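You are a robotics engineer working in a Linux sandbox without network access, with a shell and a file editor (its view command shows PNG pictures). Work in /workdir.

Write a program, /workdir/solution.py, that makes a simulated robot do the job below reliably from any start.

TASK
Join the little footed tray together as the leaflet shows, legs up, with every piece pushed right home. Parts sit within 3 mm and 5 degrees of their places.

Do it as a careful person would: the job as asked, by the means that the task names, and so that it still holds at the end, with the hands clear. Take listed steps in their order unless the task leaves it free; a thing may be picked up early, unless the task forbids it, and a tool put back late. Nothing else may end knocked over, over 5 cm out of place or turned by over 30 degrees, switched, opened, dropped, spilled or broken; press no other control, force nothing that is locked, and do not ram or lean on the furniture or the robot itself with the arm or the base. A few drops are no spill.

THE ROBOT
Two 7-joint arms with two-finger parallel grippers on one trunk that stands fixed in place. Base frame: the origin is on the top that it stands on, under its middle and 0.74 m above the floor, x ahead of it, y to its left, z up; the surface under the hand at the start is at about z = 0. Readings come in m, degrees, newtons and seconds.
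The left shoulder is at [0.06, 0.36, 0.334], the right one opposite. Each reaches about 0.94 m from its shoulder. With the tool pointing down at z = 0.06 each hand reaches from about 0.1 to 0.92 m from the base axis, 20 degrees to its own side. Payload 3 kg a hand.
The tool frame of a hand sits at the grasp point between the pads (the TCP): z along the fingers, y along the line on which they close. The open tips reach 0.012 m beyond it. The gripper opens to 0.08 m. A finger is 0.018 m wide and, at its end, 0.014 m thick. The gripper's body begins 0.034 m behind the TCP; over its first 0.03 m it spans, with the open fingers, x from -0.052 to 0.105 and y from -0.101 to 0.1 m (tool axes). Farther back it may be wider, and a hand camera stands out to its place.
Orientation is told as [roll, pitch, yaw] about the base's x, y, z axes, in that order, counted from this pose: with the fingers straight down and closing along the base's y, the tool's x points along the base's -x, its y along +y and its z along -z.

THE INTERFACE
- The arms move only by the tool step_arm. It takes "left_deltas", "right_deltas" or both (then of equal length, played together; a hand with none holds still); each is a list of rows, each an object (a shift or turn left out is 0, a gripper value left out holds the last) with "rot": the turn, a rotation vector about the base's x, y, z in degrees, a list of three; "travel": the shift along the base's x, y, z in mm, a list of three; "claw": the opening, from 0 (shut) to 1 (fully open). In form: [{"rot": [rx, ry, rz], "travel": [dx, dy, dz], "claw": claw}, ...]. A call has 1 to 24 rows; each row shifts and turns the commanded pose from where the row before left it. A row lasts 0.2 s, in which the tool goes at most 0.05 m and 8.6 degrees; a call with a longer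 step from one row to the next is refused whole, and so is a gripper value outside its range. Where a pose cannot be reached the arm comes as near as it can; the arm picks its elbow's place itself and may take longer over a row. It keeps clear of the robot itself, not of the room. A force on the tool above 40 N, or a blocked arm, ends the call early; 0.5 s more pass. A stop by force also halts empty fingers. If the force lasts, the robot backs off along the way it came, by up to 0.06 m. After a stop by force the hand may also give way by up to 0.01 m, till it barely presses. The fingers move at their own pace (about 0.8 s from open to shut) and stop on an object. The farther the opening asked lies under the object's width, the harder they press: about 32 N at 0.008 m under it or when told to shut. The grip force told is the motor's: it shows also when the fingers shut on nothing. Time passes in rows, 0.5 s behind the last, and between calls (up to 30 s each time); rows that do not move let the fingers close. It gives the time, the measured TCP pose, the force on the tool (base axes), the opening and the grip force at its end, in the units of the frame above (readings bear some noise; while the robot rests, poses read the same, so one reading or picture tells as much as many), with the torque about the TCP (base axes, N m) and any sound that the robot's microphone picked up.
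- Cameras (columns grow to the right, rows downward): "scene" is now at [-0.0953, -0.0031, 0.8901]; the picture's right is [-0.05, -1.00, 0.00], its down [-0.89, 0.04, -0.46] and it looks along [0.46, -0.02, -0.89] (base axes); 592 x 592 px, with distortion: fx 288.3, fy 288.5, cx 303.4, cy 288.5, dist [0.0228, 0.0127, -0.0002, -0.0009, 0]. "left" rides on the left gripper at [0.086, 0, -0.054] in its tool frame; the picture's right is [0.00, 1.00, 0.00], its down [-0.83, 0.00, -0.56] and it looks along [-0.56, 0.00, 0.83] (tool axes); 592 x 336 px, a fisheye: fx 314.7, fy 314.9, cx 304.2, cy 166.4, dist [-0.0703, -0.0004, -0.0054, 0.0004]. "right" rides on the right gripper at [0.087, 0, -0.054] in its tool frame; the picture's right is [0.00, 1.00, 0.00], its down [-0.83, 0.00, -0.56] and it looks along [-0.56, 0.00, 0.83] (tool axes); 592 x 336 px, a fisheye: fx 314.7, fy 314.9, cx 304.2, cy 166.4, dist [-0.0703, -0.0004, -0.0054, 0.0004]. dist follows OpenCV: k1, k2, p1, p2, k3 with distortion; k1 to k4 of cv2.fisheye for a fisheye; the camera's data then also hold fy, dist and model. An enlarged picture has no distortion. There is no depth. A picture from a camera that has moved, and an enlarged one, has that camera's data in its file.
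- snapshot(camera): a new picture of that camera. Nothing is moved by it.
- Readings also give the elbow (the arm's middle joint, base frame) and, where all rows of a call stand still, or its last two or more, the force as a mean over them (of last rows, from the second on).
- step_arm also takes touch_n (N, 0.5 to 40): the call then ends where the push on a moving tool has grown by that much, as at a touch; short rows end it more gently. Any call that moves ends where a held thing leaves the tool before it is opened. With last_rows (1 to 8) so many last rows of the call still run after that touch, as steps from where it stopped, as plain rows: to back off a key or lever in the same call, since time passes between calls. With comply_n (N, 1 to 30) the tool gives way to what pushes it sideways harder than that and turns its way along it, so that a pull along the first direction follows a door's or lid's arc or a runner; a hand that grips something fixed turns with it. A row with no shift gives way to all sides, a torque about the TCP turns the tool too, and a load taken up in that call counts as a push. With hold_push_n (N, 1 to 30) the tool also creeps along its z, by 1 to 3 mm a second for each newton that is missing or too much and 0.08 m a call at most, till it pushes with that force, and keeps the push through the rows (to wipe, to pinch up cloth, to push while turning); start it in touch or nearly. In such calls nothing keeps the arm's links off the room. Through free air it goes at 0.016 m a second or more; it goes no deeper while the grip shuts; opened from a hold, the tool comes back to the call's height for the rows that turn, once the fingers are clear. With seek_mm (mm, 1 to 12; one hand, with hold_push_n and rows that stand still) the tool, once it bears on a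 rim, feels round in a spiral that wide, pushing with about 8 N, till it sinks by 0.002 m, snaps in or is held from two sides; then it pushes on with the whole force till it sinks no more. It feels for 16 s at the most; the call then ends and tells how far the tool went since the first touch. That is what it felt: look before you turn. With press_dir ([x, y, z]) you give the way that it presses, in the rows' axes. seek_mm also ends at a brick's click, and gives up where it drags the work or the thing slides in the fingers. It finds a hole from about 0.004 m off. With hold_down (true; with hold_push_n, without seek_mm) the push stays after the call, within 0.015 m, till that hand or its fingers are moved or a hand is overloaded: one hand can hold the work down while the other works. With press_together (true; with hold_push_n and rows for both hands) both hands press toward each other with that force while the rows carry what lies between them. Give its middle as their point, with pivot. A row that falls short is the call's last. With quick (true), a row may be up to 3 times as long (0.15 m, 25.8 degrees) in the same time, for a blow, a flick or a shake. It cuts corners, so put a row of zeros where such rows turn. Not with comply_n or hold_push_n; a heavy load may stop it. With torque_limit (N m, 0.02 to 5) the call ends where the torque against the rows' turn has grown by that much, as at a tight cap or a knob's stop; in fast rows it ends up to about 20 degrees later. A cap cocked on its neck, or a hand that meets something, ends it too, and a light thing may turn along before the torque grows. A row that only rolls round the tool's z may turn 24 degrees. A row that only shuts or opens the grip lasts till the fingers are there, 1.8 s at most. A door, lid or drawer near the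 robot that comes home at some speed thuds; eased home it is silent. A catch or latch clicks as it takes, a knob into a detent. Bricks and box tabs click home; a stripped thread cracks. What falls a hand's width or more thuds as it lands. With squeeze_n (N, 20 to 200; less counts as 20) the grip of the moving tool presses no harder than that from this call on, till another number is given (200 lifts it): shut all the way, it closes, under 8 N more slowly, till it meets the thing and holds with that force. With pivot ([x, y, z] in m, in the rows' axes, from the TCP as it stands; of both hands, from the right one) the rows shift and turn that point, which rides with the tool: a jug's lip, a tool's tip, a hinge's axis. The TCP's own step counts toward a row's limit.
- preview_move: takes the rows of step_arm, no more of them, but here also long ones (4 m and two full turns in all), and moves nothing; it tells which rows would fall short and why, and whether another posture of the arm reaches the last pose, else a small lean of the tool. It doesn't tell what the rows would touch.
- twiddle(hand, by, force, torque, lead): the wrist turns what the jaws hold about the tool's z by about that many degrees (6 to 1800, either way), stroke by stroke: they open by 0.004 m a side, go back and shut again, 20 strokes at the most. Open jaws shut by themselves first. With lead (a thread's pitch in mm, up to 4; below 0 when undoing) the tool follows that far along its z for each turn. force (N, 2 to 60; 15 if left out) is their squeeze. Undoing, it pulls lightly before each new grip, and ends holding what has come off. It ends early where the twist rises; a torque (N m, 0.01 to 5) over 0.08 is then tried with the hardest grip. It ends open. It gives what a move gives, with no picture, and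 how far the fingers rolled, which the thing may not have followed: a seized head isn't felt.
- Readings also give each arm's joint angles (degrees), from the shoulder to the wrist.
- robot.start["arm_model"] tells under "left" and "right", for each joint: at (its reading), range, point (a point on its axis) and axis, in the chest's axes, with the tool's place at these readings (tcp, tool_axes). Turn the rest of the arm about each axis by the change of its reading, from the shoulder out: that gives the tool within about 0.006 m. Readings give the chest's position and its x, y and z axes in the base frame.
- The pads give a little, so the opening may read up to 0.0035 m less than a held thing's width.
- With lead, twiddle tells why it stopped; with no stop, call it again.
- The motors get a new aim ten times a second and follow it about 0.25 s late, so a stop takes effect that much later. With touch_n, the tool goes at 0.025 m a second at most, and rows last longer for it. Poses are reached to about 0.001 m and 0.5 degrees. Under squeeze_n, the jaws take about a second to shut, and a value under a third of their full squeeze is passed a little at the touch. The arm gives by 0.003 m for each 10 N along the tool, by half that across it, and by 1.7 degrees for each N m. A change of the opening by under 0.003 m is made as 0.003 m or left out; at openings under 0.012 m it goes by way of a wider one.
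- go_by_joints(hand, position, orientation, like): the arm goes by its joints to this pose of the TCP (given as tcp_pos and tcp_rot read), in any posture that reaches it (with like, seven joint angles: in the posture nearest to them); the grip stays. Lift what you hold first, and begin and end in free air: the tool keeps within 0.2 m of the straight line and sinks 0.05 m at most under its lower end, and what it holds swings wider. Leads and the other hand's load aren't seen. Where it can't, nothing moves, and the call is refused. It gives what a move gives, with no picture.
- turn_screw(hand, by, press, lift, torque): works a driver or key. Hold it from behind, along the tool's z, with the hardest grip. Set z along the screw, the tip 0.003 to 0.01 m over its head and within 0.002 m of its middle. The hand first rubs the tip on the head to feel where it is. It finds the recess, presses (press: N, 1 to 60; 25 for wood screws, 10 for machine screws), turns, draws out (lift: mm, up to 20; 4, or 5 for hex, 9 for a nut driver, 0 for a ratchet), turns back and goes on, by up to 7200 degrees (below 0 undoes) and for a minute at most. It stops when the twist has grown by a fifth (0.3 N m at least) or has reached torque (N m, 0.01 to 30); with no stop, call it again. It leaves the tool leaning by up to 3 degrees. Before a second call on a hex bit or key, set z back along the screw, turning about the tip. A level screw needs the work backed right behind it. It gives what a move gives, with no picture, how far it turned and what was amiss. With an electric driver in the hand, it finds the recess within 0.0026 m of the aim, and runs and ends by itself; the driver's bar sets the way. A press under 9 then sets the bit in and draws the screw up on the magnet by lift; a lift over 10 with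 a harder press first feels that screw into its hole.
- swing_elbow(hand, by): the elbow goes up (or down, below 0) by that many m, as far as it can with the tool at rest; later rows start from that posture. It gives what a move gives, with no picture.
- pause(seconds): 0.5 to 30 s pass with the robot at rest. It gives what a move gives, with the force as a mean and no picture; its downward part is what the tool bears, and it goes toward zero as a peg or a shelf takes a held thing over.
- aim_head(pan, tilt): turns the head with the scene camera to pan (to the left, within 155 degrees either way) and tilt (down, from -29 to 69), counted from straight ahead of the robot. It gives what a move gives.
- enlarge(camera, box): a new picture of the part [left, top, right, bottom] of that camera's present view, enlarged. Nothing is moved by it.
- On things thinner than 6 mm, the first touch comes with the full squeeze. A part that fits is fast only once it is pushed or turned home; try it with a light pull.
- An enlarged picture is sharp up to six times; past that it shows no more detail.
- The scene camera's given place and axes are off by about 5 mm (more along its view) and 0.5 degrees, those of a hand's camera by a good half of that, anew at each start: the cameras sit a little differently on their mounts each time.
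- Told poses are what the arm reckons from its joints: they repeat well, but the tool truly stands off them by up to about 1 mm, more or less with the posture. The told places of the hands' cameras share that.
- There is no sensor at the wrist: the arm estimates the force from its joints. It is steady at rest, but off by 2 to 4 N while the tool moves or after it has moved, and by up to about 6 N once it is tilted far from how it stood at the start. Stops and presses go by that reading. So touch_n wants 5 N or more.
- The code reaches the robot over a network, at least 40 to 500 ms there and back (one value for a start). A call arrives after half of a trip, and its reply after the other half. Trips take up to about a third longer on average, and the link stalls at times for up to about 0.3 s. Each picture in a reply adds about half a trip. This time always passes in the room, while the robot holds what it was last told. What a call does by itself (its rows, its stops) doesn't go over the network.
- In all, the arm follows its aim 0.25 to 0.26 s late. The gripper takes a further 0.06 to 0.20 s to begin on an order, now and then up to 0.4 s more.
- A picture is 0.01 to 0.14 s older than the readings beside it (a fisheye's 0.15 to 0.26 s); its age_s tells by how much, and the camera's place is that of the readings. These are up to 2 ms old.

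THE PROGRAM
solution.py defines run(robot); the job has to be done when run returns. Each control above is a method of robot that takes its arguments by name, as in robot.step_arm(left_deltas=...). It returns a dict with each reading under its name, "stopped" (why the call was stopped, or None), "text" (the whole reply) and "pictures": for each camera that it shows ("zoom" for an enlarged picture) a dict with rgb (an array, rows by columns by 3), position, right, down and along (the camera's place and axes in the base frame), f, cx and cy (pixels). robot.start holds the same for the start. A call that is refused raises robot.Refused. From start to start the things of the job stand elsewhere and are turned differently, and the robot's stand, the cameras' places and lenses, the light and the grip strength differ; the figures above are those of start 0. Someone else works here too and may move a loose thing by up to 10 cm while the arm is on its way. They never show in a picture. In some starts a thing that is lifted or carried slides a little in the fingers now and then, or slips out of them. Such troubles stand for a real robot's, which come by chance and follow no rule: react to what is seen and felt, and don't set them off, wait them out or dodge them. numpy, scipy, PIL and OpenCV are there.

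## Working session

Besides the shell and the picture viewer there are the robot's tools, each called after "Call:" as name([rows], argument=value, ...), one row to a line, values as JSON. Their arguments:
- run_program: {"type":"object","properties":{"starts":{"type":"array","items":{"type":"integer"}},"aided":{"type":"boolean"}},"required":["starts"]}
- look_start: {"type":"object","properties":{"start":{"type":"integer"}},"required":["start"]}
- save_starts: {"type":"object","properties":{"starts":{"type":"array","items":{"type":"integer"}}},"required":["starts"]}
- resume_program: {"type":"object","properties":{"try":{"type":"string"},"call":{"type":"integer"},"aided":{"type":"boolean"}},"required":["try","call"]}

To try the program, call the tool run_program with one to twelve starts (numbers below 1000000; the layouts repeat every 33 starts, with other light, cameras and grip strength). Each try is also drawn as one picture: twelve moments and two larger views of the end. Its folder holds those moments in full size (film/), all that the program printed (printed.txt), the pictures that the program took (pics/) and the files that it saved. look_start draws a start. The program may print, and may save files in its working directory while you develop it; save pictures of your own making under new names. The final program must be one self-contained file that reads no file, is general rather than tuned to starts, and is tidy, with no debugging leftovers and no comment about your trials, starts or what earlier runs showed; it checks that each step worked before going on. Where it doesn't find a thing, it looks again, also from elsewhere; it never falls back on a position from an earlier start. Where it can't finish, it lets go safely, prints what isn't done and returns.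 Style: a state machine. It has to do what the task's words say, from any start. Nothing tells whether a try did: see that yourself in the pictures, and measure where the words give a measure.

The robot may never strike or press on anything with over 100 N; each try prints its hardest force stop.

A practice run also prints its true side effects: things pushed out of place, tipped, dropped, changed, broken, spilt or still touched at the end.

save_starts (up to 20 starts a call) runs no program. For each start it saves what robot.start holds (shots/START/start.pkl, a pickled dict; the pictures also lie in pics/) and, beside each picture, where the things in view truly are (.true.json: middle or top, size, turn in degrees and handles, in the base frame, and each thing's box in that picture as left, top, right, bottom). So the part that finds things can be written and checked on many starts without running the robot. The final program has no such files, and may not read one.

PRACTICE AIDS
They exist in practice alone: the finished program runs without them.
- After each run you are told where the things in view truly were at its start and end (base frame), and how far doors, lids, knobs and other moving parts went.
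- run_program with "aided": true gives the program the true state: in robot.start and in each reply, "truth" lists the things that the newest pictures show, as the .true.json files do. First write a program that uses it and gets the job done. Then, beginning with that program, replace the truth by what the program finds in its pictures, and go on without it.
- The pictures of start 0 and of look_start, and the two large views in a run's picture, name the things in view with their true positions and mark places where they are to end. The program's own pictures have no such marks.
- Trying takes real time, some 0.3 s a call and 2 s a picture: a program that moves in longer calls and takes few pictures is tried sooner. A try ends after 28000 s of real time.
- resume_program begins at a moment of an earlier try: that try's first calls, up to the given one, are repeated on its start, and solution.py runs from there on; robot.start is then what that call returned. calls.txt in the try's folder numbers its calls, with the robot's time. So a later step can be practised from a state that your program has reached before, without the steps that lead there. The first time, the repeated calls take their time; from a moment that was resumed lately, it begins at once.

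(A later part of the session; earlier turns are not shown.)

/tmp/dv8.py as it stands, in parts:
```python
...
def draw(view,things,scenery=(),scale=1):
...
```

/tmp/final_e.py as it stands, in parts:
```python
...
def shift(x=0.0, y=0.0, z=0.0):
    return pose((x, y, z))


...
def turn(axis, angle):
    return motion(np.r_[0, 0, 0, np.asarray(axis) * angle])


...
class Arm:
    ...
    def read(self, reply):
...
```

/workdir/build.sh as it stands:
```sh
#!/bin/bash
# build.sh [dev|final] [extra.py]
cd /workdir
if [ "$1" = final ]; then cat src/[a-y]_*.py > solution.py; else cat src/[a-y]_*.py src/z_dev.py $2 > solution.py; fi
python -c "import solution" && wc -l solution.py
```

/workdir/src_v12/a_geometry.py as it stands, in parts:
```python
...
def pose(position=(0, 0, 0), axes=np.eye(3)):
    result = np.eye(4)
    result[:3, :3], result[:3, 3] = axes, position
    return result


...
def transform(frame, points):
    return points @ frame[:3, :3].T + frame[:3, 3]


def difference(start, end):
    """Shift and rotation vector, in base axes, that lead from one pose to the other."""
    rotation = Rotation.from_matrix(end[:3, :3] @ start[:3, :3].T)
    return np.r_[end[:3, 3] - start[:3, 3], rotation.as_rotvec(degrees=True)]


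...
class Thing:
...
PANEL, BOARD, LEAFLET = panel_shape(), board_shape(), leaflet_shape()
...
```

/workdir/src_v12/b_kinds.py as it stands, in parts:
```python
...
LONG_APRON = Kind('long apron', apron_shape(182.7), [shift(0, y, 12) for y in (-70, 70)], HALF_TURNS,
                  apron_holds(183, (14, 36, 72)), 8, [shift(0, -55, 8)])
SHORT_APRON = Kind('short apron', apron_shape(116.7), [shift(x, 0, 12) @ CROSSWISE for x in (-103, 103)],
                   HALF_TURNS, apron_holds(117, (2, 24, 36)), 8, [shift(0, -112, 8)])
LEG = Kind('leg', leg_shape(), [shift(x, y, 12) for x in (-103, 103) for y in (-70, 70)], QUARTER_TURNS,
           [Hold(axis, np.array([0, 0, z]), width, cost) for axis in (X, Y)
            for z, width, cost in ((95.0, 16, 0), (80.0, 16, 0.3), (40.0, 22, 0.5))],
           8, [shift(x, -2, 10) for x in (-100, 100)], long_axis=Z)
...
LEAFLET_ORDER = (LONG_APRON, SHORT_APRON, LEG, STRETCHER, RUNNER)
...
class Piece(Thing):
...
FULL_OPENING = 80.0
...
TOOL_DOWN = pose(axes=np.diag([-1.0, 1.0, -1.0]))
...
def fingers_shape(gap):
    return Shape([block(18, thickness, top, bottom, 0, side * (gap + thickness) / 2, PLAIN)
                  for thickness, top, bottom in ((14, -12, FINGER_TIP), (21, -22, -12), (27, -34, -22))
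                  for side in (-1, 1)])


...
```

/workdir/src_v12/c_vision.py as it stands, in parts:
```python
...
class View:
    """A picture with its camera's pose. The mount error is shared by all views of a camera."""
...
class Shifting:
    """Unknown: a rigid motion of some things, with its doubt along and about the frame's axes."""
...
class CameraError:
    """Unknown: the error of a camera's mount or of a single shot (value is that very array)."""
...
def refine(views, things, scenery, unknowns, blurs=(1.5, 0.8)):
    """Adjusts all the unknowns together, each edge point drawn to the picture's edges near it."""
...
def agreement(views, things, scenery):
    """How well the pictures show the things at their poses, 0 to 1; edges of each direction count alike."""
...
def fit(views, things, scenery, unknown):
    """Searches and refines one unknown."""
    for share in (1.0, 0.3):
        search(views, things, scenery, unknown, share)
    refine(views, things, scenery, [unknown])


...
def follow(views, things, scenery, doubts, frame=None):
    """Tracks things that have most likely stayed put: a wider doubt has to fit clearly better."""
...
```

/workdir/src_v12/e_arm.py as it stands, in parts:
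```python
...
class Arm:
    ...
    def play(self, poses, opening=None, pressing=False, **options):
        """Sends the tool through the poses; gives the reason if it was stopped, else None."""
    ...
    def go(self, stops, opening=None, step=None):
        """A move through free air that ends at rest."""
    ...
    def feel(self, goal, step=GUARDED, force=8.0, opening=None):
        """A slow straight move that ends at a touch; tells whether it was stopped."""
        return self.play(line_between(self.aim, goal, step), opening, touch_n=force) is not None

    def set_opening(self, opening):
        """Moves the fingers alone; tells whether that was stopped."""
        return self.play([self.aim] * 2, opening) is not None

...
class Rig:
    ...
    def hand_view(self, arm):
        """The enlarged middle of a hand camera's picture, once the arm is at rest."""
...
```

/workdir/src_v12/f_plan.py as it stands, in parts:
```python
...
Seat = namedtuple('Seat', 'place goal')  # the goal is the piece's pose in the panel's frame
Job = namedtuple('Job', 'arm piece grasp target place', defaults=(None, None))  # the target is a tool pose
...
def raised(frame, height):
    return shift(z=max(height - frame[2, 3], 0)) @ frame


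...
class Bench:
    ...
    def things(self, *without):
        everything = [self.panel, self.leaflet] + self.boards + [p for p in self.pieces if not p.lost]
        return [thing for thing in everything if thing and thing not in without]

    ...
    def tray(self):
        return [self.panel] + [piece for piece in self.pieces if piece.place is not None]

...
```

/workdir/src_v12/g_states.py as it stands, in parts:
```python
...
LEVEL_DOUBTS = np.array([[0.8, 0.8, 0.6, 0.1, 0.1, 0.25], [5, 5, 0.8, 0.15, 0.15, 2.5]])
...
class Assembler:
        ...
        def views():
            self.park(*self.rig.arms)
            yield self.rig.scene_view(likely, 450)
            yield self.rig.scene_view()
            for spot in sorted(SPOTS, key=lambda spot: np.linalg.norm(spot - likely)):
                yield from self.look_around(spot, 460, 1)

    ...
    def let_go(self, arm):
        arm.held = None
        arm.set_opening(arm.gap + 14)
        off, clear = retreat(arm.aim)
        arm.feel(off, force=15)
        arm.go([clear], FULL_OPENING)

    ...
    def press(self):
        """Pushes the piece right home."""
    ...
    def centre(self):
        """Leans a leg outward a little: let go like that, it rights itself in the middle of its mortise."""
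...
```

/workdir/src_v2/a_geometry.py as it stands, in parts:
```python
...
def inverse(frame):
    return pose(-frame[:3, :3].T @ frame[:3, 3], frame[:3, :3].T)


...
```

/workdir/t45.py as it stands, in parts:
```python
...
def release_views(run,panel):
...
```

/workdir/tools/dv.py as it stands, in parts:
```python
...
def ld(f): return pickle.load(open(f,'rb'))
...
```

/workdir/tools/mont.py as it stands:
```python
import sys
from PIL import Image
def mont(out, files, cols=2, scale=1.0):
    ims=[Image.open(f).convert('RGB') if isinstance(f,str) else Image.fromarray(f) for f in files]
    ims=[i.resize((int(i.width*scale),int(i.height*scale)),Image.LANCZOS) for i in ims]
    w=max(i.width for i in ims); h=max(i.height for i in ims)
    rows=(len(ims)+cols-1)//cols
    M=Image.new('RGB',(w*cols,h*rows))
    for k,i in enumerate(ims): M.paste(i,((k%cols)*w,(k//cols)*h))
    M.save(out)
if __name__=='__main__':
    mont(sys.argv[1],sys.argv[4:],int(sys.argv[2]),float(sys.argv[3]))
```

```bash
cd /workdir && sed -n 66,150p runs/055_start129/calls.txt | paste - - - ; ls runs/055_start129/pics | grep png | head -40 | tr '\n' ' '
```

```text
66 157.0 s enlarge	67 158.0 s preview_move	68 164.5 s step_arm
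69 166.5 s step_arm	70 168.8 s go_by_joints	71 169.3 s preview_move
72 175.2 s step_arm	73 176.8 s step_arm	74 178.2 s pause
75 178.7 s enlarge	76 179.4 s preview_move	77 184.0 s step_arm
78 185.4 s pause	79 185.9 s enlarge	80 186.6 s preview_move
81 191.2 s step_arm	82 192.7 s pause	83 193.1 s enlarge
84 197.3 s preview_move	85 203.0 s step_arm	86 206.1 s step_arm
87 207.9 s go_by_joints	88 208.5 s preview_move	89 213.9 s step_arm
90 215.4 s pause	91 215.9 s enlarge	92 217.7 s step_arm
93 223.6 s step_arm	94 225.4 s step_arm	95 227.2 s step_arm
96 227.7 s preview_move	97 229.0 s step_arm	98 231.1 s pause
99 234.0 s step_arm	100 234.5 s preview_move	101 238.7 s step_arm
102 240.2 s pause	103 240.7 s enlarge	104 241.4 s preview_move
105 246.0 s step_arm	106 247.5 s pause	107 248.1 s enlarge
108 248.7 s preview_move	109 253.8 s step_arm	110 255.2 s pause
111 255.7 s enlarge	112 264.4 s preview_move	113 269.1 s step_arm
114 269.7 s preview_move	115 275.5 s step_arm	116 277.0 s step_arm
117 278.5 s pause	118 279.0 s enlarge	119 279.7 s preview_move
120 284.3 s step_arm	121 285.8 s pause	122 286.2 s enlarge
123 286.9 s preview_move	124 291.5 s step_arm	125 293.0 s pause
126 293.5 s enlarge	127 297.7 s preview_move	128 303.5 s step_arm
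129 306.8 s step_arm	130 308.6 s go_by_joints	131 309.1 s preview_move
132 314.5 s step_arm	133 316.0 s pause	134 316.5 s enlarge
135 318.4 s step_arm	136 324.3 s step_arm	137 326.0 s step_arm
138 327.8 s step_arm	139 328.3 s preview_move	140 333.8 s step_arm
141 335.4 s pause	142 335.9 s enlarge	143 336.7 s enlarge
144 338.7 s step_arm	145 343.6 s step_arm	146 345.6 s step_arm
147 346.8 s step_arm	148 348.7 s step_arm	149 350.1 s step_arm
150 350.5 s preview_move		
000_left.png 000_right.png 000_scene.png 004_scene.png 005_zoom.png 006_zoom.png 007_zoom.png 009_scene.png 010_zoom.png 015_zoom.png 020_zoom.png 025_zoom.png 036_zoom.png 041_zoom.png 046_zoom.png 058_zoom.png 068_zoom.png 069_zoom.png 083_zoom.png 085_zoom.png 096_zoom.png 101_zoom.png 105_zoom.png 115_zoom.png 129_zoom.png 133_zoom.png 138_zoom.png 146_zoom.png 151_zoom.png 155_zoom.png 164_zoom.png 173_zoom.png 174_zoom.png 185_zoom.png 186_zoom.png 198_zoom.png 199_zoom.png 210_zoom.png 211_zoom.png 224_zoom.png 
```

```bash
cd /workdir && python3 tools/mont.py view/m129.png 4 0.5 runs/055_start129/pics/{115,129,133,138}_zoom.png && cat > solution.py <<'EOF'
def run(robot):
    print(robot.start['text'])
EOF
```

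```text
(no output)
```

View /workdir/view/m129.png

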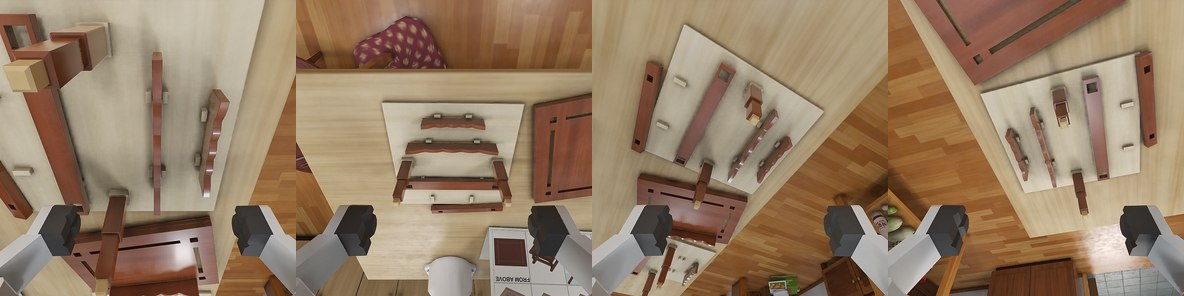

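Call:
resume_program(try="runs/055_start129", call=97)

```text
start 129: the program ran to its end; ended at 229 s after 0 calls; force stops 1, the hardest at 40 N; side effects: sb long1 is still touched; picture: runs/056_start129/film.png
truly, at the start (base frame, m): footed tray panel middle [0.58, 0.067, 0.01], turned -168.0 degrees; square leg middle [0.592, -0.121, 0.07], turned 88.0 degrees; square leg middle [0.554, 0.25, 0.07], turned 89.0 degrees; square leg middle [0.584, -0.321, 0.07], turned 88.0 degrees; square leg middle [0.557, 0.45, 0.07], turned 89.0 degrees; long apron middle [0.641, -0.223, 0.028], turned 88.0 degrees; short apron middle [0.698, -0.225, 0.028], turned 88.0 degrees; long stretcher middle [0.531, -0.219, 0.022], turned 88.0 degrees; foot runner middle [0.47, -0.216, 0.023], turned 88.0 degrees; long apron middle [0.608, 0.35, 0.028], turned 89.0 degrees; short apron middle [0.665, 0.349, 0.028], turned 89.0 degrees; long stretcher middle [0.498, 0.351, 0.022], turned 89.0 degrees; foot runner middle [0.4, 0.313, 0.012], turned 95.0 degrees; first footed tray board middle [0.586, -0.221, 0.009], turned 88.0 degrees; second footed tray board middle [0.553, 0.35, 0.009], turned 89.0 degrees
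truly, at the end (base frame, m): footed tray panel middle [0.58, 0.067, 0.01], turned -168.0 degrees; square leg middle [0.592, -0.121, 0.07], turned 88.0 degrees; square leg middle [0.554, 0.25, 0.07], turned 89.0 degrees; square leg middle [0.584, -0.321, 0.07], turned 88.0 degrees; square leg middle [0.557, 0.45, 0.07], turned 89.0 degrees; long apron middle [0.595, -0.002, 0.032], turned 12.0 degrees; short apron middle [0.698, -0.225, 0.028], turned 88.0 degrees; long stretcher middle [0.531, -0.219, 0.022], turned 88.0 degrees; foot runner middle [0.47, -0.216, 0.023], turned 88.0 degrees; long apron middle [0.609, 0.351, 0.028], turned 89.0 degrees; short apron middle [0.665, 0.349, 0.028], turned 89.0 degrees; long stretcher middle [0.498, 0.351, 0.022], turned 89.0 degrees; foot runner middle [0.4, 0.313, 0.012], turned 95.0 degrees; second footed tray board middle [0.553, 0.35, 0.009], turned 89.0 degrees
clock: 229.0
left_tcp_pos: [0.6081, 0.3849, 0.0525]
left_tcp_rot: [0.1, -0.2, -90.8]
left_force: [-0.4, 0.0, 1.2]
left_torque: [-0.01, -0.13, 0.12]
left_finger_gap: 0.0
left_grip_force: 26.4
left_joint angles: [-20.8, 29.9, 16.5, 126.0, -18.2, 26.2, -80.8]
left_elbow: [0.28, 0.418, 0.569]
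right_tcp_pos: [0.2875, -0.7248, 0.4203]
right_tcp_rot: [-0.2, 0.2, -58.1]
right_force: [-2.5, -0.5, -1.2]
right_torque: [0.03, -0.18, -0.02]
right_finger_gap: 0.0799
right_grip_force: 0.1
right_joint angles: [-56.5, -23.3, -1.2, 129.7, -0.7, 73.8, 0.7]
right_elbow: [0.0311, -0.3201, 0.6569]
left joints allow a turn about the tool's z of: [150.0, -250.0]
chest position: [0.0001, 0.0001, 0.3339]
chest axes: [[1.0, 0.0, 0.0], [0.0, 1.0, 0.0], [0.0, 0.0, 1.0]]
head pan, tilt: [3.1, 54.4]
stops so far: 1, the hardest at 40 N
stopped in row 2 (left hand): the force on the tool passed its limit at 40 N (the readings are from after the stop); the commanded pose is now the measured one
```

Call:
resume_program(try="runs/055_start129", call=95)

```text
start 129: the program ran to its end; ended at 227 s after 0 calls; force stops 0; side effects: sb long1 is still touched; picture: runs/057_start129/film.png
truly, at the start (base frame, m): footed tray panel middle [0.58, 0.067, 0.01], turned -168.0 degrees; square leg middle [0.592, -0.121, 0.07], turned 88.0 degrees; square leg middle [0.554, 0.25, 0.07], turned 89.0 degrees; square leg middle [0.584, -0.321, 0.07], turned 88.0 degrees; square leg middle [0.557, 0.45, 0.07], turned 89.0 degrees; long apron middle [0.641, -0.223, 0.028], turned 88.0 degrees; short apron middle [0.698, -0.225, 0.028], turned 88.0 degrees; long stretcher middle [0.531, -0.219, 0.022], turned 88.0 degrees; foot runner middle [0.47, -0.216, 0.023], turned 88.0 degrees; long apron middle [0.608, 0.35, 0.028], turned 89.0 degrees; short apron middle [0.665, 0.349, 0.028], turned 89.0 degrees; long stretcher middle [0.498, 0.351, 0.022], turned 89.0 degrees; foot runner middle [0.4, 0.313, 0.012], turned 95.0 degrees; first footed tray board middle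 [0.586, -0.221, 0.009], turned 88.0 degrees; second footed tray board middle [0.553, 0.35, 0.009], turned 89.0 degrees
truly, at the end (base frame, m): footed tray panel middle [0.58, 0.067, 0.01], turned -168.0 degrees; square leg middle [0.592, -0.121, 0.07], turned 88.0 degrees; square leg middle [0.554, 0.25, 0.07], turned 89.0 degrees; square leg middle [0.584, -0.321, 0.07], turned 88.0 degrees; square leg middle [0.557, 0.45, 0.07], turned 89.0 degrees; long apron middle [0.595, -0.002, 0.032], turned 12.0 degrees; short apron middle [0.698, -0.225, 0.028], turned 88.0 degrees; long stretcher middle [0.531, -0.219, 0.022], turned 88.0 degrees; foot runner middle [0.47, -0.216, 0.023], turned 88.0 degrees; long apron middle [0.608, 0.351, 0.028], turned 89.0 degrees; short apron middle [0.665, 0.349, 0.028], turned 89.0 degrees; long stretcher middle [0.498, 0.351, 0.022], turned 89.0 degrees; foot runner middle [0.4, 0.313, 0.012], turned 95.0 degrees; second footed tray board middle [0.553, 0.35, 0.009], turned 89.0 degrees
clock: 227.2
left_tcp_pos: [0.608, 0.3849, 0.0515]
left_tcp_rot: [0.1, -0.2, -90.8]
left_force: [0.2, -0.2, -0.4]
left_torque: [0.04, -0.09, -0.09]
left_finger_gap: 0.0068
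left_grip_force: 37.1
left_joint angles: [-20.7, 30.0, 16.4, 125.9, -18.2, 26.2, -80.8]
left_elbow: [0.28, 0.418, 0.568]
right_tcp_pos: [0.2875, -0.7248, 0.4203]
right_tcp_rot: [-0.2, 0.2, -58.1]
right_force: [-3.1, -0.3, -1.0]
right_torque: [0.08, -0.19, -0.07]
right_finger_gap: 0.0799
right_grip_force: 0.1
right_joint angles: [-56.5, -23.3, -1.2, 129.7, -0.7, 73.8, 0.7]
right_elbow: [0.0311, -0.3201, 0.6569]
left joints allow a turn about the tool's z of: [150.0, -250.0]
chest position: [0.0001, 0.0001, 0.3339]
chest axes: [[1.0, 0.0, 0.0], [0.0, 1.0, 0.0], [0.0, 0.0, 1.0]]
head pan, tilt: [3.1, 54.4]
```

```bash
cd /workdir && ./build.sh final && cmp solution.py /tmp/final_e.py && cat > t48.py <<'EOF'
exec(open('/workdir/t45.py').read().split("if __name__")[0])
import sys
for a in sys.argv[1:]:
    run,x,y,yaw=a.split(','); release_views(run,shift(float(x),float(y),0)@turn(Z,float(yaw))); print()
EOF
python3 t48.py 055_start129,581,66,-168 055_start130,550,25,88
```

```text
2108 solution.py
055_start129 359 at [466. 113.] view   94 out x +0.05 y -0.11 yaw -0.1 apron +0.26 q 0.83
055_start129 479 at [495. -24.] view  -93 out x -0.09 y -0.35 yaw -0.6 apron -0.19 q 0.77

055_start130 265 at [616. -80.] view    0 out x -0.23 y -0.10 yaw -0.1 apron -0.04 q 0.80
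055_start130 297 at [624. 125.] view  180 out x -0.41 y +0.04 yaw -0.2 apron +0.06 q 0.66
055_start130 328 at [476. -75.] view    1 out x -0.23 y +0.01 yaw +0.1 apron -0.24 q 0.78
055_start130 370 at [484. 130.] view  180 out x -0.02 y -0.11 yaw -0.4 apron -0.06 q 0.66
```

```bash
cd /workdir && python3 - <<'EOF'
import glob,os
run='runs/055_start130'
pics=sorted([os.path.basename(f) for f in glob.glob(run+'/pics/*.png') if not os.path.basename(f).startswith('000')],key=lambda f:int(f.split('_')[0]))
calls=[l.split() for l in open(run+'/calls.txt') if l.split()[-1] in ('snapshot','enlarge')]
print(len(pics),len(calls))
for p,c in zip(pics,calls):
    if 250<int(p.split('_')[0])<410: print(p,c)
EOF
cat tools/dv.py; sed -n 1,60p src/c_vision.py; cat shots/0/pics/*scene.true.json | head -30
```

```text
92 92
251_zoom.png ['215', '404.4', 's', 'enlarge']
265_zoom.png ['228', '422.5', 's', 'enlarge']
266_zoom.png ['229', '422.9', 's', 'enlarge']
274_zoom.png ['236', '436.3', 's', 'enlarge']
282_zoom.png ['244', '448.8', 's', 'enlarge']
283_zoom.png ['245', '449.4', 's', 'enlarge']
297_zoom.png ['258', '467.5', 's', 'enlarge']
298_zoom.png ['259', '468.0', 's', 'enlarge']
304_zoom.png ['265', '480.6', 's', 'enlarge']
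313_zoom.png ['273', '493.9', 's', 'enlarge']
314_zoom.png ['274', '494.3', 's', 'enlarge']
328_zoom.png ['287', '512.8', 's', 'enlarge']
329_zoom.png ['288', '513.2', 's', 'enlarge']
335_zoom.png ['294', '525.4', 's', 'enlarge']
344_zoom.png ['302', '539.0', 's', 'enlarge']
345_zoom.png ['303', '539.5', 's', 'enlarge']
355_zoom.png ['313', '551.6', 's', 'enlarge']
356_zoom.png ['314', '552.1', 's', 'enlarge']
370_zoom.png ['327', '570.4', 's', 'enlarge']
371_zoom.png ['328', '570.9', 's', 'enlarge']
375_zoom.png ['332', '576.8', 's', 'enlarge']
379_zoom.png ['336', '582.6', 's', 'enlarge']
383_zoom.png ['340', '588.5', 's', 'enlarge']
392_zoom.png ['348', '607.8', 's', 'enlarge']
400_zoom.png ['356', '625.3', 's', 'enlarge']
401_zoom.png ['357', '625.7', 's', 'enlarge']
# offline helpers: load the program's pieces and draw fits
import glob,pickle,sys,json,time
sys.path.insert(0,'/workdir/tools')
from mont import mont
exec(compile(''.join(open(f).read() for f in sorted(glob.glob('/workdir/src/[a-y]_*.py'))),'main','exec'))
np.set_printoptions(precision=2,suppress=True,linewidth=160)
def draw(view,things,scenery=(),scale=1):
    im=np.clip(view.image[...,:3],0,255).astype(np.uint8).copy()
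    if scale!=1: im=cv2.resize(im,None,fx=scale,fy=scale,interpolation=cv2.INTER_CUBIC)
    for e in visible_edges([view],list(things),list(scenery)):
        e.scan(3); m=e.likelihoods(np.zeros(len(e.points)),1.1).max(1)
        for u,k in zip(e.pixels,m):
            u=(u+.5)*scale-.5
            cv2.circle(im,(int(u[0]*16),int(u[1]*16)),16,(0,255,0) if k>.4 else (255,255,0) if k>.15 else (0,120,255),-1,cv2.LINE_AA,4)
    return im
def desc(T):
    return '%s rpy %s'%(T[:3,3].round(1),Rotation.from_matrix(T[:3,:3]).as_euler('xyz',degrees=True).round(2))
def ld(f): return pickle.load(open(f,'rb'))
def pic(f): return list(ld(f)['pictures'].values())[0]
def tool_of(s,h): return pose(np.array(s[h+'_tcp_pos'])*1000,Rotation.from_euler('xyz',s[h+'_tcp_rot'],degrees=True).as_matrix())@TOOL_DOWN
KINDS={k.name:k for k in LEAFLET_ORDER}
class FakeRobot:
    class Refused(Exception): pass
    def __init__(s,start): s.start=start if "pictures" in start else dict(start,pictures=ld("/workdir/shots/0/start.pkl")["pictures"])
_logs={}
def log_of(run):
    f=(glob.glob('/workdir/runs/%s/log.pkl'%run) or glob.glob('/workdir/runs/%s*/log.pkl'%run))[0]
    if f not in _logs: _logs[f]=ld(f)
    return _logs[f]
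def bench_of(world):
    b=Bench()
    for name,T,place,lost,loaded in world:
        if name=='panel': b.panel=Thing(name,PANEL,T.copy())
        elif name=='leaflet': b.leaflet=Thing(name,LEAFLET,T.copy())
        elif name=='board': b.boards.append(Thing(name,LOADED_BOARD if loaded else BOARD,T.copy()))
        else:
            p=Piece(KINDS[name],T.copy()); p.place=place; p.lost=lost; b.pieces.append(p)
    return b
def restore(run,i,wi=None,A=None):
    """Assembler and view as they were at picture i (world and mounts as at picture wi)"""
    L=log_of(run); e=L['pics'][i]; w=L['pics'][i if wi is None else wi]
    if A is None:
        A=Assembler(FakeRobot(L['start'])); A.bench=bench_of(w['world'])
        for m,x in zip([a.mount_error for a in A.rig.arms]+[A.rig.scene_error],w['mounts']): m[:]=x
    for a,(T,gap,el,held,grip) in zip(A.rig.arms,e['arms']):
        a.pose=a.aim=T; a.gap=gap; a.elbow=el; a.held=A.bench.pieces[held] if grip is not None and held is not None else None; a.grip=grip
    A.rig.picture=lambda *a:e["picture"]; A.rig.call=lambda *a,**k:None
    v=A.rig.scene_view() if e['camera']=='scene' else A.rig.hand_view(A.rig.arms[e["camera"]=="right"])
    return A,v
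def show(run,ids,after=0,cols=2,scale=1,out='/workdir/view/a.png',dots=True):
    ims=[]
    for i in ids:
        A,v=restore(run,i,min(i+after,len(log_of(run)['pics'])-1)); ims.append(draw(v,A.bench.things() if dots and A.bench.things() else [TABLE],scale=scale))
    mont(out,ims,cols,1)


# ---------------------------------------------------------------------------------------------
# Pictures, and fitting the models to them
# ---------------------------------------------------------------------------------------------

# Agreements of a fitted thing with the pictures: enough to keep believing in a pose, enough to
# take up a new one, and enough to look no further.
FAINT, SEEN, CLEAR = 0.33, 0.45, 0.58
MOUNT_DOUBT = np.array([4, 4, 5, 0.5, 0.5, 0.5])  # of a camera's told pose, in its own axes
SHOT_DOUBT = np.array([0.5, 0.5, 0.5, 0.07, 0.07, 0.07])  # what differs from picture to picture


def camera_pose(picture):
    axes = np.transpose([picture[name] for name in ('right', 'down', 'along')])
    return pose(np.array(picture['position']) * 1000, Rotation.from_matrix(axes).as_matrix())


def undistorted(picture):
    """The picture as a pinhole camera would take it: colours, valid pixels, focal length, centre."""
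    rgb, focal = picture['rgb'], picture['f']
    centre = np.array([picture['cx'], picture['cy']])
    size, valid = np.array(rgb.shape[1::-1]), np.ones(rgb.shape[:2], np.uint8)
    if picture.get('model') not in ('fisheye', 'radial'):
        return rgb, valid, focal, centre
    fisheye = picture['model'] == 'fisheye'
    border = np.array([90, 24]) * fisheye
    lens = np.array([[focal, 0, centre[0]], [0, picture['fy'], centre[1]], [0, 0, 1]])
    centre = centre + border
    pinhole = np.array([[focal, 0, centre[0]], [0, focal, centre[1]], [0, 0, 1]])
    make_maps = cv2.fisheye.initUndistortRectifyMap if fisheye else cv2.initUndistortRectifyMap
    maps = make_maps(lens, np.array(picture['dist'], float), np.eye(3), pinhole,
                     tuple(int(n) for n in size + 2 * border), cv2.CV_32FC1)
    rgb = cv2.remap(rgb, *maps, cv2.INTER_CUBIC, borderMode=cv2.BORDER_REPLICATE)
    return rgb, cv2.remap(valid, *maps, cv2.INTER_NEAREST), focal, centre


class View:
    """A picture with its camera's pose. The mount error is shared by all views of a camera."""

    def __init__(self, picture, mount_error, screens=()):
        rgb, valid, self.focal, self.centre = undistorted(picture)
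        self.told = camera_pose(picture)
        self.mount_error, self.shot_error = mount_error, np.zeros(6)
        self.screens = list(screens)  # parts of the robot that hide things
        self.valid = cv2.erode(valid, np.ones((7, 7), np.uint8), borderValue=0).astype(np.float32)
        rgb = rgb.astype(np.float32)
        redness = np.log(cv2.GaussianBlur(rgb, (0, 0), 0.8) + 12) @ np.float32([1, -1.6, 0.6])
        counts, steps = np.histogram(redness, 22, (-0.14, 0.08))
        self.image = np.dstack([rgb, redness - np.float32(steps[counts.argmax()] + 0.005)])

    @property
    def pose(self):
        return self.told @ motion(self.mount_error + self.shot_error)

    def project(self, points):
        local = transform(inverse(self.pose), points)
        return local[..., :2] / np.maximum(local[..., 2:], 1) * self.focal + self.centre

    def rays(self, pixels):
{"time_s": 0.0, "things": [{"name": "footed tray panel", "centre": [0.533, -0.062, 0.01], "size": [0.27, 0.204, 0.02], "yaw": 89.0, "tilt": 0, "foot_top_z": [0.0, 0.02], "box": [275, 223, 351, 273]}, {"name": "square leg", "centre": [0.578, -0.252, 0.07], "size": [0.022, 0.022, 0.121], "yaw": 91.0, "tilt": 0, "foot_top_z": [0.01, 0.131], "box": [358, 212, 368, 237]}, {"name": "square leg", "centre": [0.549, 0.153, 0.07], "size": [0.022, 0.022, 0.121], "yaw": 84.0, "tilt": 0, "foot_top_z": [0.01, 0.131], "box": [246, 224, 256, 248]}, {"name": "square leg", "centre": [0.582, -0.452, 0.07], "size": [0.022, 0.022, 0.121], "yaw": 91.0, "tilt": 0, "foot_top_z": [0.01, 0.131], "box": [410, 209, 426, 233]}, {"name": "square leg", "centre": [0.572, 0.352, 0.07], "size": [0.022, 0.022, 0.121], "yaw": 84.0, "tilt": 0, "foot_top_z": [0.01, 0.131], "box": [187, 221, 202, 244]}, {"name": "long apron", "centre": [0.633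, -0.352, 0.028], "size": [0.183, 0.008, 0.04], "yaw": 91.0, "tilt": 0, "foot_top_z": [0.008, 0.048], "box": [361, 214, 411, 225]}, {"name": "short apron", "centre": [0.69, -0.351, 0.028], "size": [0.117, 0.008, 0.04], "yaw": 91.0, "tilt": 0, "foot_top_z": [0.008, 0.048], "box": [367, 203, 399, 213]}, {"name": "long stretcher", "centre": [0.523, -0.353, 0.022], "size": [0.238, 0.027, 0.011], "yaw": 91.0, "tilt": 0, "foot_top_z": [0.016, 0.027], "box": [358, 238, 424, 250]}, {"name": "foot runner", "centre": [0.41, -0.354, 0.007], "size": [0.19, 0.022, 0.014], "yaw": -96.0, "tilt": 0, "foot_top_z": [0.0, 0.014], "box": [368, 268, 423, 277]}, {"name": "long apron", "centre": [0.613, 0.247, 0.028], "size": [0.183, 0.008, 0.04], "yaw": 84.0, "tilt": 0, "foot_top_z": [0.008, 0.048], "box": [202, 225, 247, 236]}, {"name": "short apron", "centre": [0.67, 0.241, 0.028], "size": [0.117, 0.008, 0.04], "yaw": 84.0, "tilt": 0, "foot_top_z": [0.008, 0.048], "box": [214, 214, 247, 224]}, {"name": "long stretcher", "centre": [0.504, 0.259, 0.022], "size": [0.238, 0.027, 0.011], "yaw": 84.0, "tilt": 0, "foot_top_z": [0.016, 0.027], "box": [189, 251, 256, 261]}, {"name": "foot runner", "centre": [0.415, 0.306, 0.014], "size": [0.19, 0.022, 0.014], "yaw": 78.0, "tilt": 19, "foot_top_z": [0.0, 0.027], "box": [180, 272, 235, 287]}, {"name": "second footed tray board", "centre": [0.559, 0.253, 0.009], "size": [0.27, 0.285, 0.018], "yaw": 84.0, "tilt": 0, "foot_top_z": [0.0, 0.018], "box": [183, 215, 267, 282]}, {"name": "first footed tray board", "centre": [0.578, -0.352, 0.009], "size": [0.27, 0.285, 0.018], "yaw": 91.0, "tilt": 0, "foot_top_z": [0.0, 0.018], "box": [346, 204, 432, 269]}, {"name": "footed tray leaflet", "centre": [0.192, 0.046, 0.133], "size": [0.42, 0.193, 0.265], "yaw": 95.0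, "tilt": 0, "foot_top_z": [0.0, 0.265], "box": [187, 302, 369, 379]}]}
```

```bash
cd /workdir && cat > /tmp/cyc3.py <<'EOF'


class Wrap:
    def __init__(s, R):
        s.R = R; st = dict(R.pause(seconds=0.5))
        st['arm_model'] = {h: dict(point=[[0.06, y, 0]]) for h, y in (('left', .36), ('right', -.36))}
        st['pictures'] = {c: R.snapshot(camera=c)['pictures'][c] for c in ('left', 'right', 'scene')}
        s.start = st
    def __getattr__(s, n): return getattr(s.R, n)

def run(robot):
    import pickle
    A = Assembler(Wrap(robot)); b = A.bench; rng = np.random.default_rng(1); out = []
    b.panel = Thing('panel', PANEL, shift(550, 24.6, 0) @ turn(Z, 88.3))
    b.leaflet = Thing('leaflet', LEAFLET, shift(223, 10, 0) @ turn(Z, 76))
    for kind in LEAFLET_ORDER[:3]:
        for n, w in enumerate(kind.places):
            p = Piece(kind, b.panel.pose @ w); p.place = n; b.pieces.append(p)
    arm = min(A.rig.arms, key=lambda a: np.linalg.norm(a.pose[:3, 3] - b.panel.middle))
    legs = [p for p in b.pieces if p.kind is LEG]
    def look(leg, tag):
        s = np.sign(LEG.places[leg.place][0, 3]); foot = transform(leg.pose, 8 * Z)
        tool = shift(*foot + b.panel.pose[:3, 0] * s * 45 + [-47, 0, 141]) @ turn(Z, -1.7) @ TOOL_DOWN
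        arm.go([raised(arm.aim, 161), tool], FULL_OPENING)
        wide = A.rig.hand_view(arm)
        follow([wide], b.tray(), b.things(), LEVEL_DOUBTS)
        lens = A.rig.lenses[arm.side]
        loc = transform(inverse(wide.pose), foot + b.panel.pose[:3, 0] * s * 19 + 4 * Z)
        u = loc[:2] / loc[2] * lens['f'] + (lens['cx'], lens['cy'])
        z = A.rig.picture(arm.side, np.r_[u - 42, u + 42])
        out.append(dict(tag=tag, place=leg.place, zoom=z, wide=last[0], tool=arm.pose, panel=b.panel.pose.copy()))
        pickle.dump(out, open('views.pkl', 'wb'))
    last = [None]; pic = A.rig.picture
    def picture(c, box=None):
        p = pic(c, box)
        if box is not None and box[3] - box[1] > 200: last[0] = p
        return p
    A.rig.picture = picture
    def visit(leg, mode, along_y):
        s = np.sign(LEG.places[leg.place][0, 3])
        tool = shift(*transform(leg.pose, 95 * Z)) @ turn(Z, -1.7 - 90 * along_y * arm.sign) @ TOOL_DOWN
        arm.go([raised(tool, 161)], 36); arm.feel(tool); arm.set_opening(0)
        arm.held, arm.hold = leg, LEG.holds[0]; arm.grip = inverse(arm.pose) @ leg.pose
        A.job, A.seat = Job(arm, leg, None), Seat(leg.place, LEG.places[leg.place])
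        bias = dict(inward=-1.2, outward=1.2).get(mode) or rng.choice([-.6, .6])
        up = shift(z=3) @ arm.aim; side = shift(*b.panel.pose[:3, 0] * s * bias)
        arm.play([up, side @ up], pressing=True)
        arm.feel(shift(z=-7.5) @ arm.aim, step=2.0, force=9)
        if mode in ('inward', 'outward'):
            arm.play([side @ arm.aim] * 2, pressing=True)
        A.press(); before = arm.pose; l0 = arm.load
        if mode.startswith('lean'): A.centre()
        if mode == 'lean+relax': arm.play([arm.pose] * 2, pressing=True)
        d = difference(before, arm.pose); R = b.panel.pose[:3, :3].T
        print(mode, along_y, leg.place, 'bias', bias, 'moved', (R @ d[:3] * s).round(1), 'tilt', (R @ d[3:] * s).round(1), 'load %.1f %.1f' % (l0, arm.load))
        A.let_go(arm); leg.pose = b.panel.pose @ LEG.places[leg.place]
        look(leg, '%s %d' % (mode, along_y))
    for leg in legs: look(leg, 'as left')
    for mode, along_y in [('inward', 0), ('outward', 0), ('lean', 0), ('lean', 1), ('lean+relax', 0), ('lean+relax', 1)]:
        for leg in legs: visit(leg, mode, along_y)
EOF
cat src/[a-y]_*.py /tmp/cyc3.py > solution.py && python3 -c "import solution"; grep -n "LEAFLET = " -A6 src/*.py | head -20
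```

```text
src/a_geometry.py:293:PANEL, BOARD, LEAFLET = panel_shape(), board_shape(), leaflet_shape()
src/a_geometry.py-294-TRAY_SPACE = Shape([block(262, 196, 20, 140)])
```

Call:
resume_program(try="runs/055_start130", call=328)

```text
start 130: the program ran to its end; ended at 1147 s after 388 calls; force stops 0; side effects: none; picture: runs/058_start130/film.png
truly, at the start (base frame, m): footed tray panel middle [0.549, 0.024, 0.01], turned 88.0 degrees; square leg middle [0.562, -0.179, 0.07], turned 87.0 degrees; square leg middle [0.562, 0.241, 0.07], turned 94.0 degrees; square leg middle [0.551, -0.378, 0.07], turned 87.0 degrees; square leg middle [0.548, 0.441, 0.07], turned 94.0 degrees; long apron middle [0.609, -0.282, 0.028], turned 87.0 degrees; short apron middle [0.666, -0.285, 0.028], turned 87.0 degrees; long stretcher middle [0.499, -0.276, 0.022], turned 87.0 degrees; foot runner middle [0.387, -0.275, 0.007], turned -98.0 degrees; long apron middle [0.608, 0.345, 0.028], turned 94.0 degrees; short apron middle [0.665, 0.349, 0.028], turned 94.0 degrees; long stretcher middle [0.498, 0.337, 0.022], turned 94.0 degrees; foot runner middle [0.437, 0.46, 0.016], turned -80.0 degrees; first footed tray board middle [0.554, -0.279, 0.009], turned 87.0 degrees; second footed tray board middle [0.553, 0.341, 0.009], turned 94.0 degrees; footed tray leaflet middle [0.223, 0.01, 0.133], turned 76.0 degrees
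truly, at the end (base frame, m): footed tray panel middle [0.551, 0.025, 0.01], turned 89.0 degrees; square leg middle [0.618, -0.08, 0.072], turned 88.0 degrees; square leg middle [0.623, 0.126, 0.072], turned 88.0 degrees; square leg middle [0.478, -0.076, 0.072], turned 88.0 degrees; square leg middle [0.484, 0.13, 0.072], turned 88.0 degrees; long apron middle [0.62, 0.023, 0.032], turned 88.0 degrees; short apron middle [0.548, -0.078, 0.032], turned -2.0 degrees; long stretcher middle [0.499, -0.276, 0.022], turned 87.0 degrees; foot runner middle [0.387, -0.275, 0.007], turned -98.0 degrees; long apron middle [0.481, 0.027, 0.032], turned 88.0 degrees; short apron middle [0.554, 0.128, 0.032], turned 179.0 degrees; long stretcher middle [0.498, 0.337, 0.022], turned 94.0 degrees; foot runner middle [0.437, 0.46, 0.016], turned -80.0 degrees; second footed tray board middle [0.553, 0.341, 0.009], turned 94.0 degrees; footed tray leaflet middle [0.223, 0.01, 0.133], turned 76.0 degrees
inward 0 0 bias -1.2 moved [-0. -0. -0.] tilt [-0. -0. -0.] load -7.7 -7.7
inward 0 1 bias -1.2 moved [-0. -0. -0.] tilt [-0. -0. -0.] load -2.4 -2.4
inward 0 2 bias -1.2 moved [0. 0. 0.] tilt [0. 0. 0.] load -0.5 -0.5
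inward 0 3 bias -1.2 moved [0. 0. 0.] tilt [0. 0. 0.] load -1.2 -1.2
outward 0 0 bias 1.2 moved [-0. -0. -0.] tilt [-0. -0. -0.] load -1.4 -1.4
outward 0 1 bias 1.2 moved [-0. -0. -0.] tilt [-0. -0. -0.] load -1.2 -1.2
outward 0 2 bias 1.2 moved [0. 0. 0.] tilt [0. 0. 0.] load -1.9 -1.9
outward 0 3 bias 1.2 moved [0. 0. 0.] tilt [0. 0. 0.] load -1.9 -1.9
lean 0 0 bias -0.6 moved [ 4.1  0.  -0.4] tilt [ 0.2  2.8 -0. ] load -9.2 -7.5
lean 0 1 bias 0.6 moved [ 3.1 -0.  -0.3] tilt [-0.1  2.5  0. ] load -2.1 -0.3
lean 0 2 bias 0.6 moved [ 3.3 -0.3  0.4] tilt [ 0.2  2.6 -0.2] load -0.5 -0.3
lean 0 3 bias 0.6 moved [3.6 0.4 0.6] tilt [-0.1  2.5  0. ] load -1.0 -0.3
lean 1 0 bias -0.6 moved [ 4.1  0.1 -0.4] tilt [-0.1  2.6 -0.1] load -9.5 -8.6
lean 1 1 bias -0.6 moved [ 3.1 -0.  -0.4] tilt [-0.1  2.6  0.1] load -2.1 -0.3
lean 1 2 bias 0.6 moved [3.8 0.2 0.1] tilt [ 0.   2.9 -0. ] load -0.6 -1.0
lean 1 3 bias 0.6 moved [3.6 0.5 0.6] tilt [-0.1  2.7 -0.1] load -1.3 -0.5
lean+relax 0 0 bias -0.6 moved [ 4.6  0.1 -0.5] tilt [ 0.1  2.9 -0.1] load -8.3 -8.9
lean+relax 0 1 bias -0.6 moved [ 3.4 -0.6 -0.8] tilt [ 0.2  2.9 -0.2] load -1.2 -1.2
lean+relax 0 2 bias 0.6 moved [ 3.  -0.5  0.5] tilt [0.2 2.7 0. ] load -2.5 -0.8
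lean+relax 0 3 bias -0.6 moved [3.2 0.2 0.2] tilt [ 0.   2.5 -0. ] load -0.9 -0.7
lean+relax 1 0 bias -0.6 moved [ 4.   0.1 -0.6] tilt [-0.   2.9 -0. ] load -0.9 0.5
lean+relax 1 1 bias 0.6 moved [ 3.5  0.2 -0.5] tilt [-0.2  2.8  0.1] load 0.4 -0.6
lean+relax 1 2 bias -0.6 moved [ 3.8 -0.1  0.1] tilt [ 0.2  2.6 -0. ] load -0.6 -1.6
lean+relax 1 3 bias -0.6 moved [3.2 0.1 0.3] tilt [ 0.2  2.6 -0. ] load -1.3 -0.4
```

```bash
cd /workdir && ./build.sh final >/dev/null; ls runs/058_start130; cat > t49.py <<'EOF'
exec(open('/workdir/t45.py').read().split("if __name__")[0])
V=ld(sys.argv[1]+'/views.pkl'); ims=[]
for e in V:
    me=np.zeros(6); scr=[Thing('f',fingers_shape(80),e['tool'])]
    w=View(e['wide'],me,scr); z=View(e['zoom'],me,scr); z.shot_error=w.shot_error
    panel=e['panel']; place=e['place']
    P=Thing('panel',PANEL,panel.copy())
    ap=[Piece(k,panel@x) for k in (LONG_APRON,SHORT_APRON) for x in k.places]
    L=[Piece(LEG,panel@x) for x in LEG.places]; tray=[P]+ap+L
    fit([w],tray,tray,CameraError(me,(6,6,5,.5,.5,.6)))
    rot=pose(np.zeros(3),panel[:3,:3]); leg=L[place]
    un=[CameraError(z.shot_error,(1,1,.3,.02,.02,.2))]+[Shifting([t],(.6,.6,.02,.02,.02,1.0 if t.kind is LEG else .1),shift(*t.middle)@rot) for t in tray[1:]]
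    refine([z],tray,tray,un,(5,3,2,1.2,0.8))
    s=np.sign(LEG.places[place][:2,3]); d=((inverse(panel)@leg.pose)[:2,3]-LEG.places[place][:2,3])*s
    print('%-14s'%e['tag'],place,'out x %+.2f y %+.2f'%tuple(d),'q %.2f %.2f'%(agreement([z],[leg],tray),agreement([z],[P],tray)))
    ims.append(draw(z,tray))
mont('/workdir/view/a.png',ims[:12],4,1)
EOF
python3 t49.py runs/058_start130
```

```text
calls.txt
film
film.png
pics
printed.txt
solution.py
views.pkl
as left        0 out x -0.26 y +0.38 q 0.66 0.55
as left        1 out x +0.00 y -0.24 q 0.66 0.73
as left        2 out x +0.29 y -0.18 q 0.73 0.57
as left        3 out x +0.20 y +0.61 q 0.67 0.72
inward 0       0 out x -0.19 y +0.05 q 0.68 0.56
inward 0       1 out x -0.19 y -0.23 q 0.64 0.79
inward 0       2 out x +0.29 y -0.26 q 0.73 0.63
inward 0       3 out x -0.04 y -0.07 q 0.63 0.72
outward 0      0 out x +0.20 y +0.40 q 0.69 0.55
outward 0      1 out x +0.20 y -0.21 q 0.69 0.73
outward 0      2 out x +0.40 y -0.26 q 0.71 0.62
outward 0      3 out x +0.32 y +0.48 q 0.67 0.67
lean 0         0 out x +0.00 y +0.09 q 0.65 0.61
lean 0         1 out x +0.09 y -0.18 q 0.62 0.73
lean 0         2 out x +0.23 y -0.15 q 0.71 0.64
lean 0         3 out x +0.10 y +0.05 q 0.66 0.72
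lean 1         0 out x -0.02 y +0.46 q 0.73 0.61
lean 1         1 out x +0.11 y -0.17 q 0.66 0.74
lean 1         2 out x +0.30 y -0.25 q 0.72 0.63
lean 1         3 out x +0.16 y +0.17 q 0.63 0.73
lean+relax 0   0 out x +0.13 y +0.29 q 0.72 0.61
lean+relax 0   1 out x +0.07 y +0.21 q 0.64 0.73
lean+relax 0   2 out x +0.20 y -0.18 q 0.71 0.63
lean+relax 0   3 out x +0.08 y +0.00 q 0.67 0.72
lean+relax 1   0 out x +0.07 y +0.38 q 0.71 0.61
lean+relax 1   1 out x +0.21 y +0.52 q 0.63 0.73
lean+relax 1   2 out x +0.17 y -0.29 q 0.72 0.63
lean+relax 1   3 out x +0.13 y -0.06 q 0.66 0.72
```

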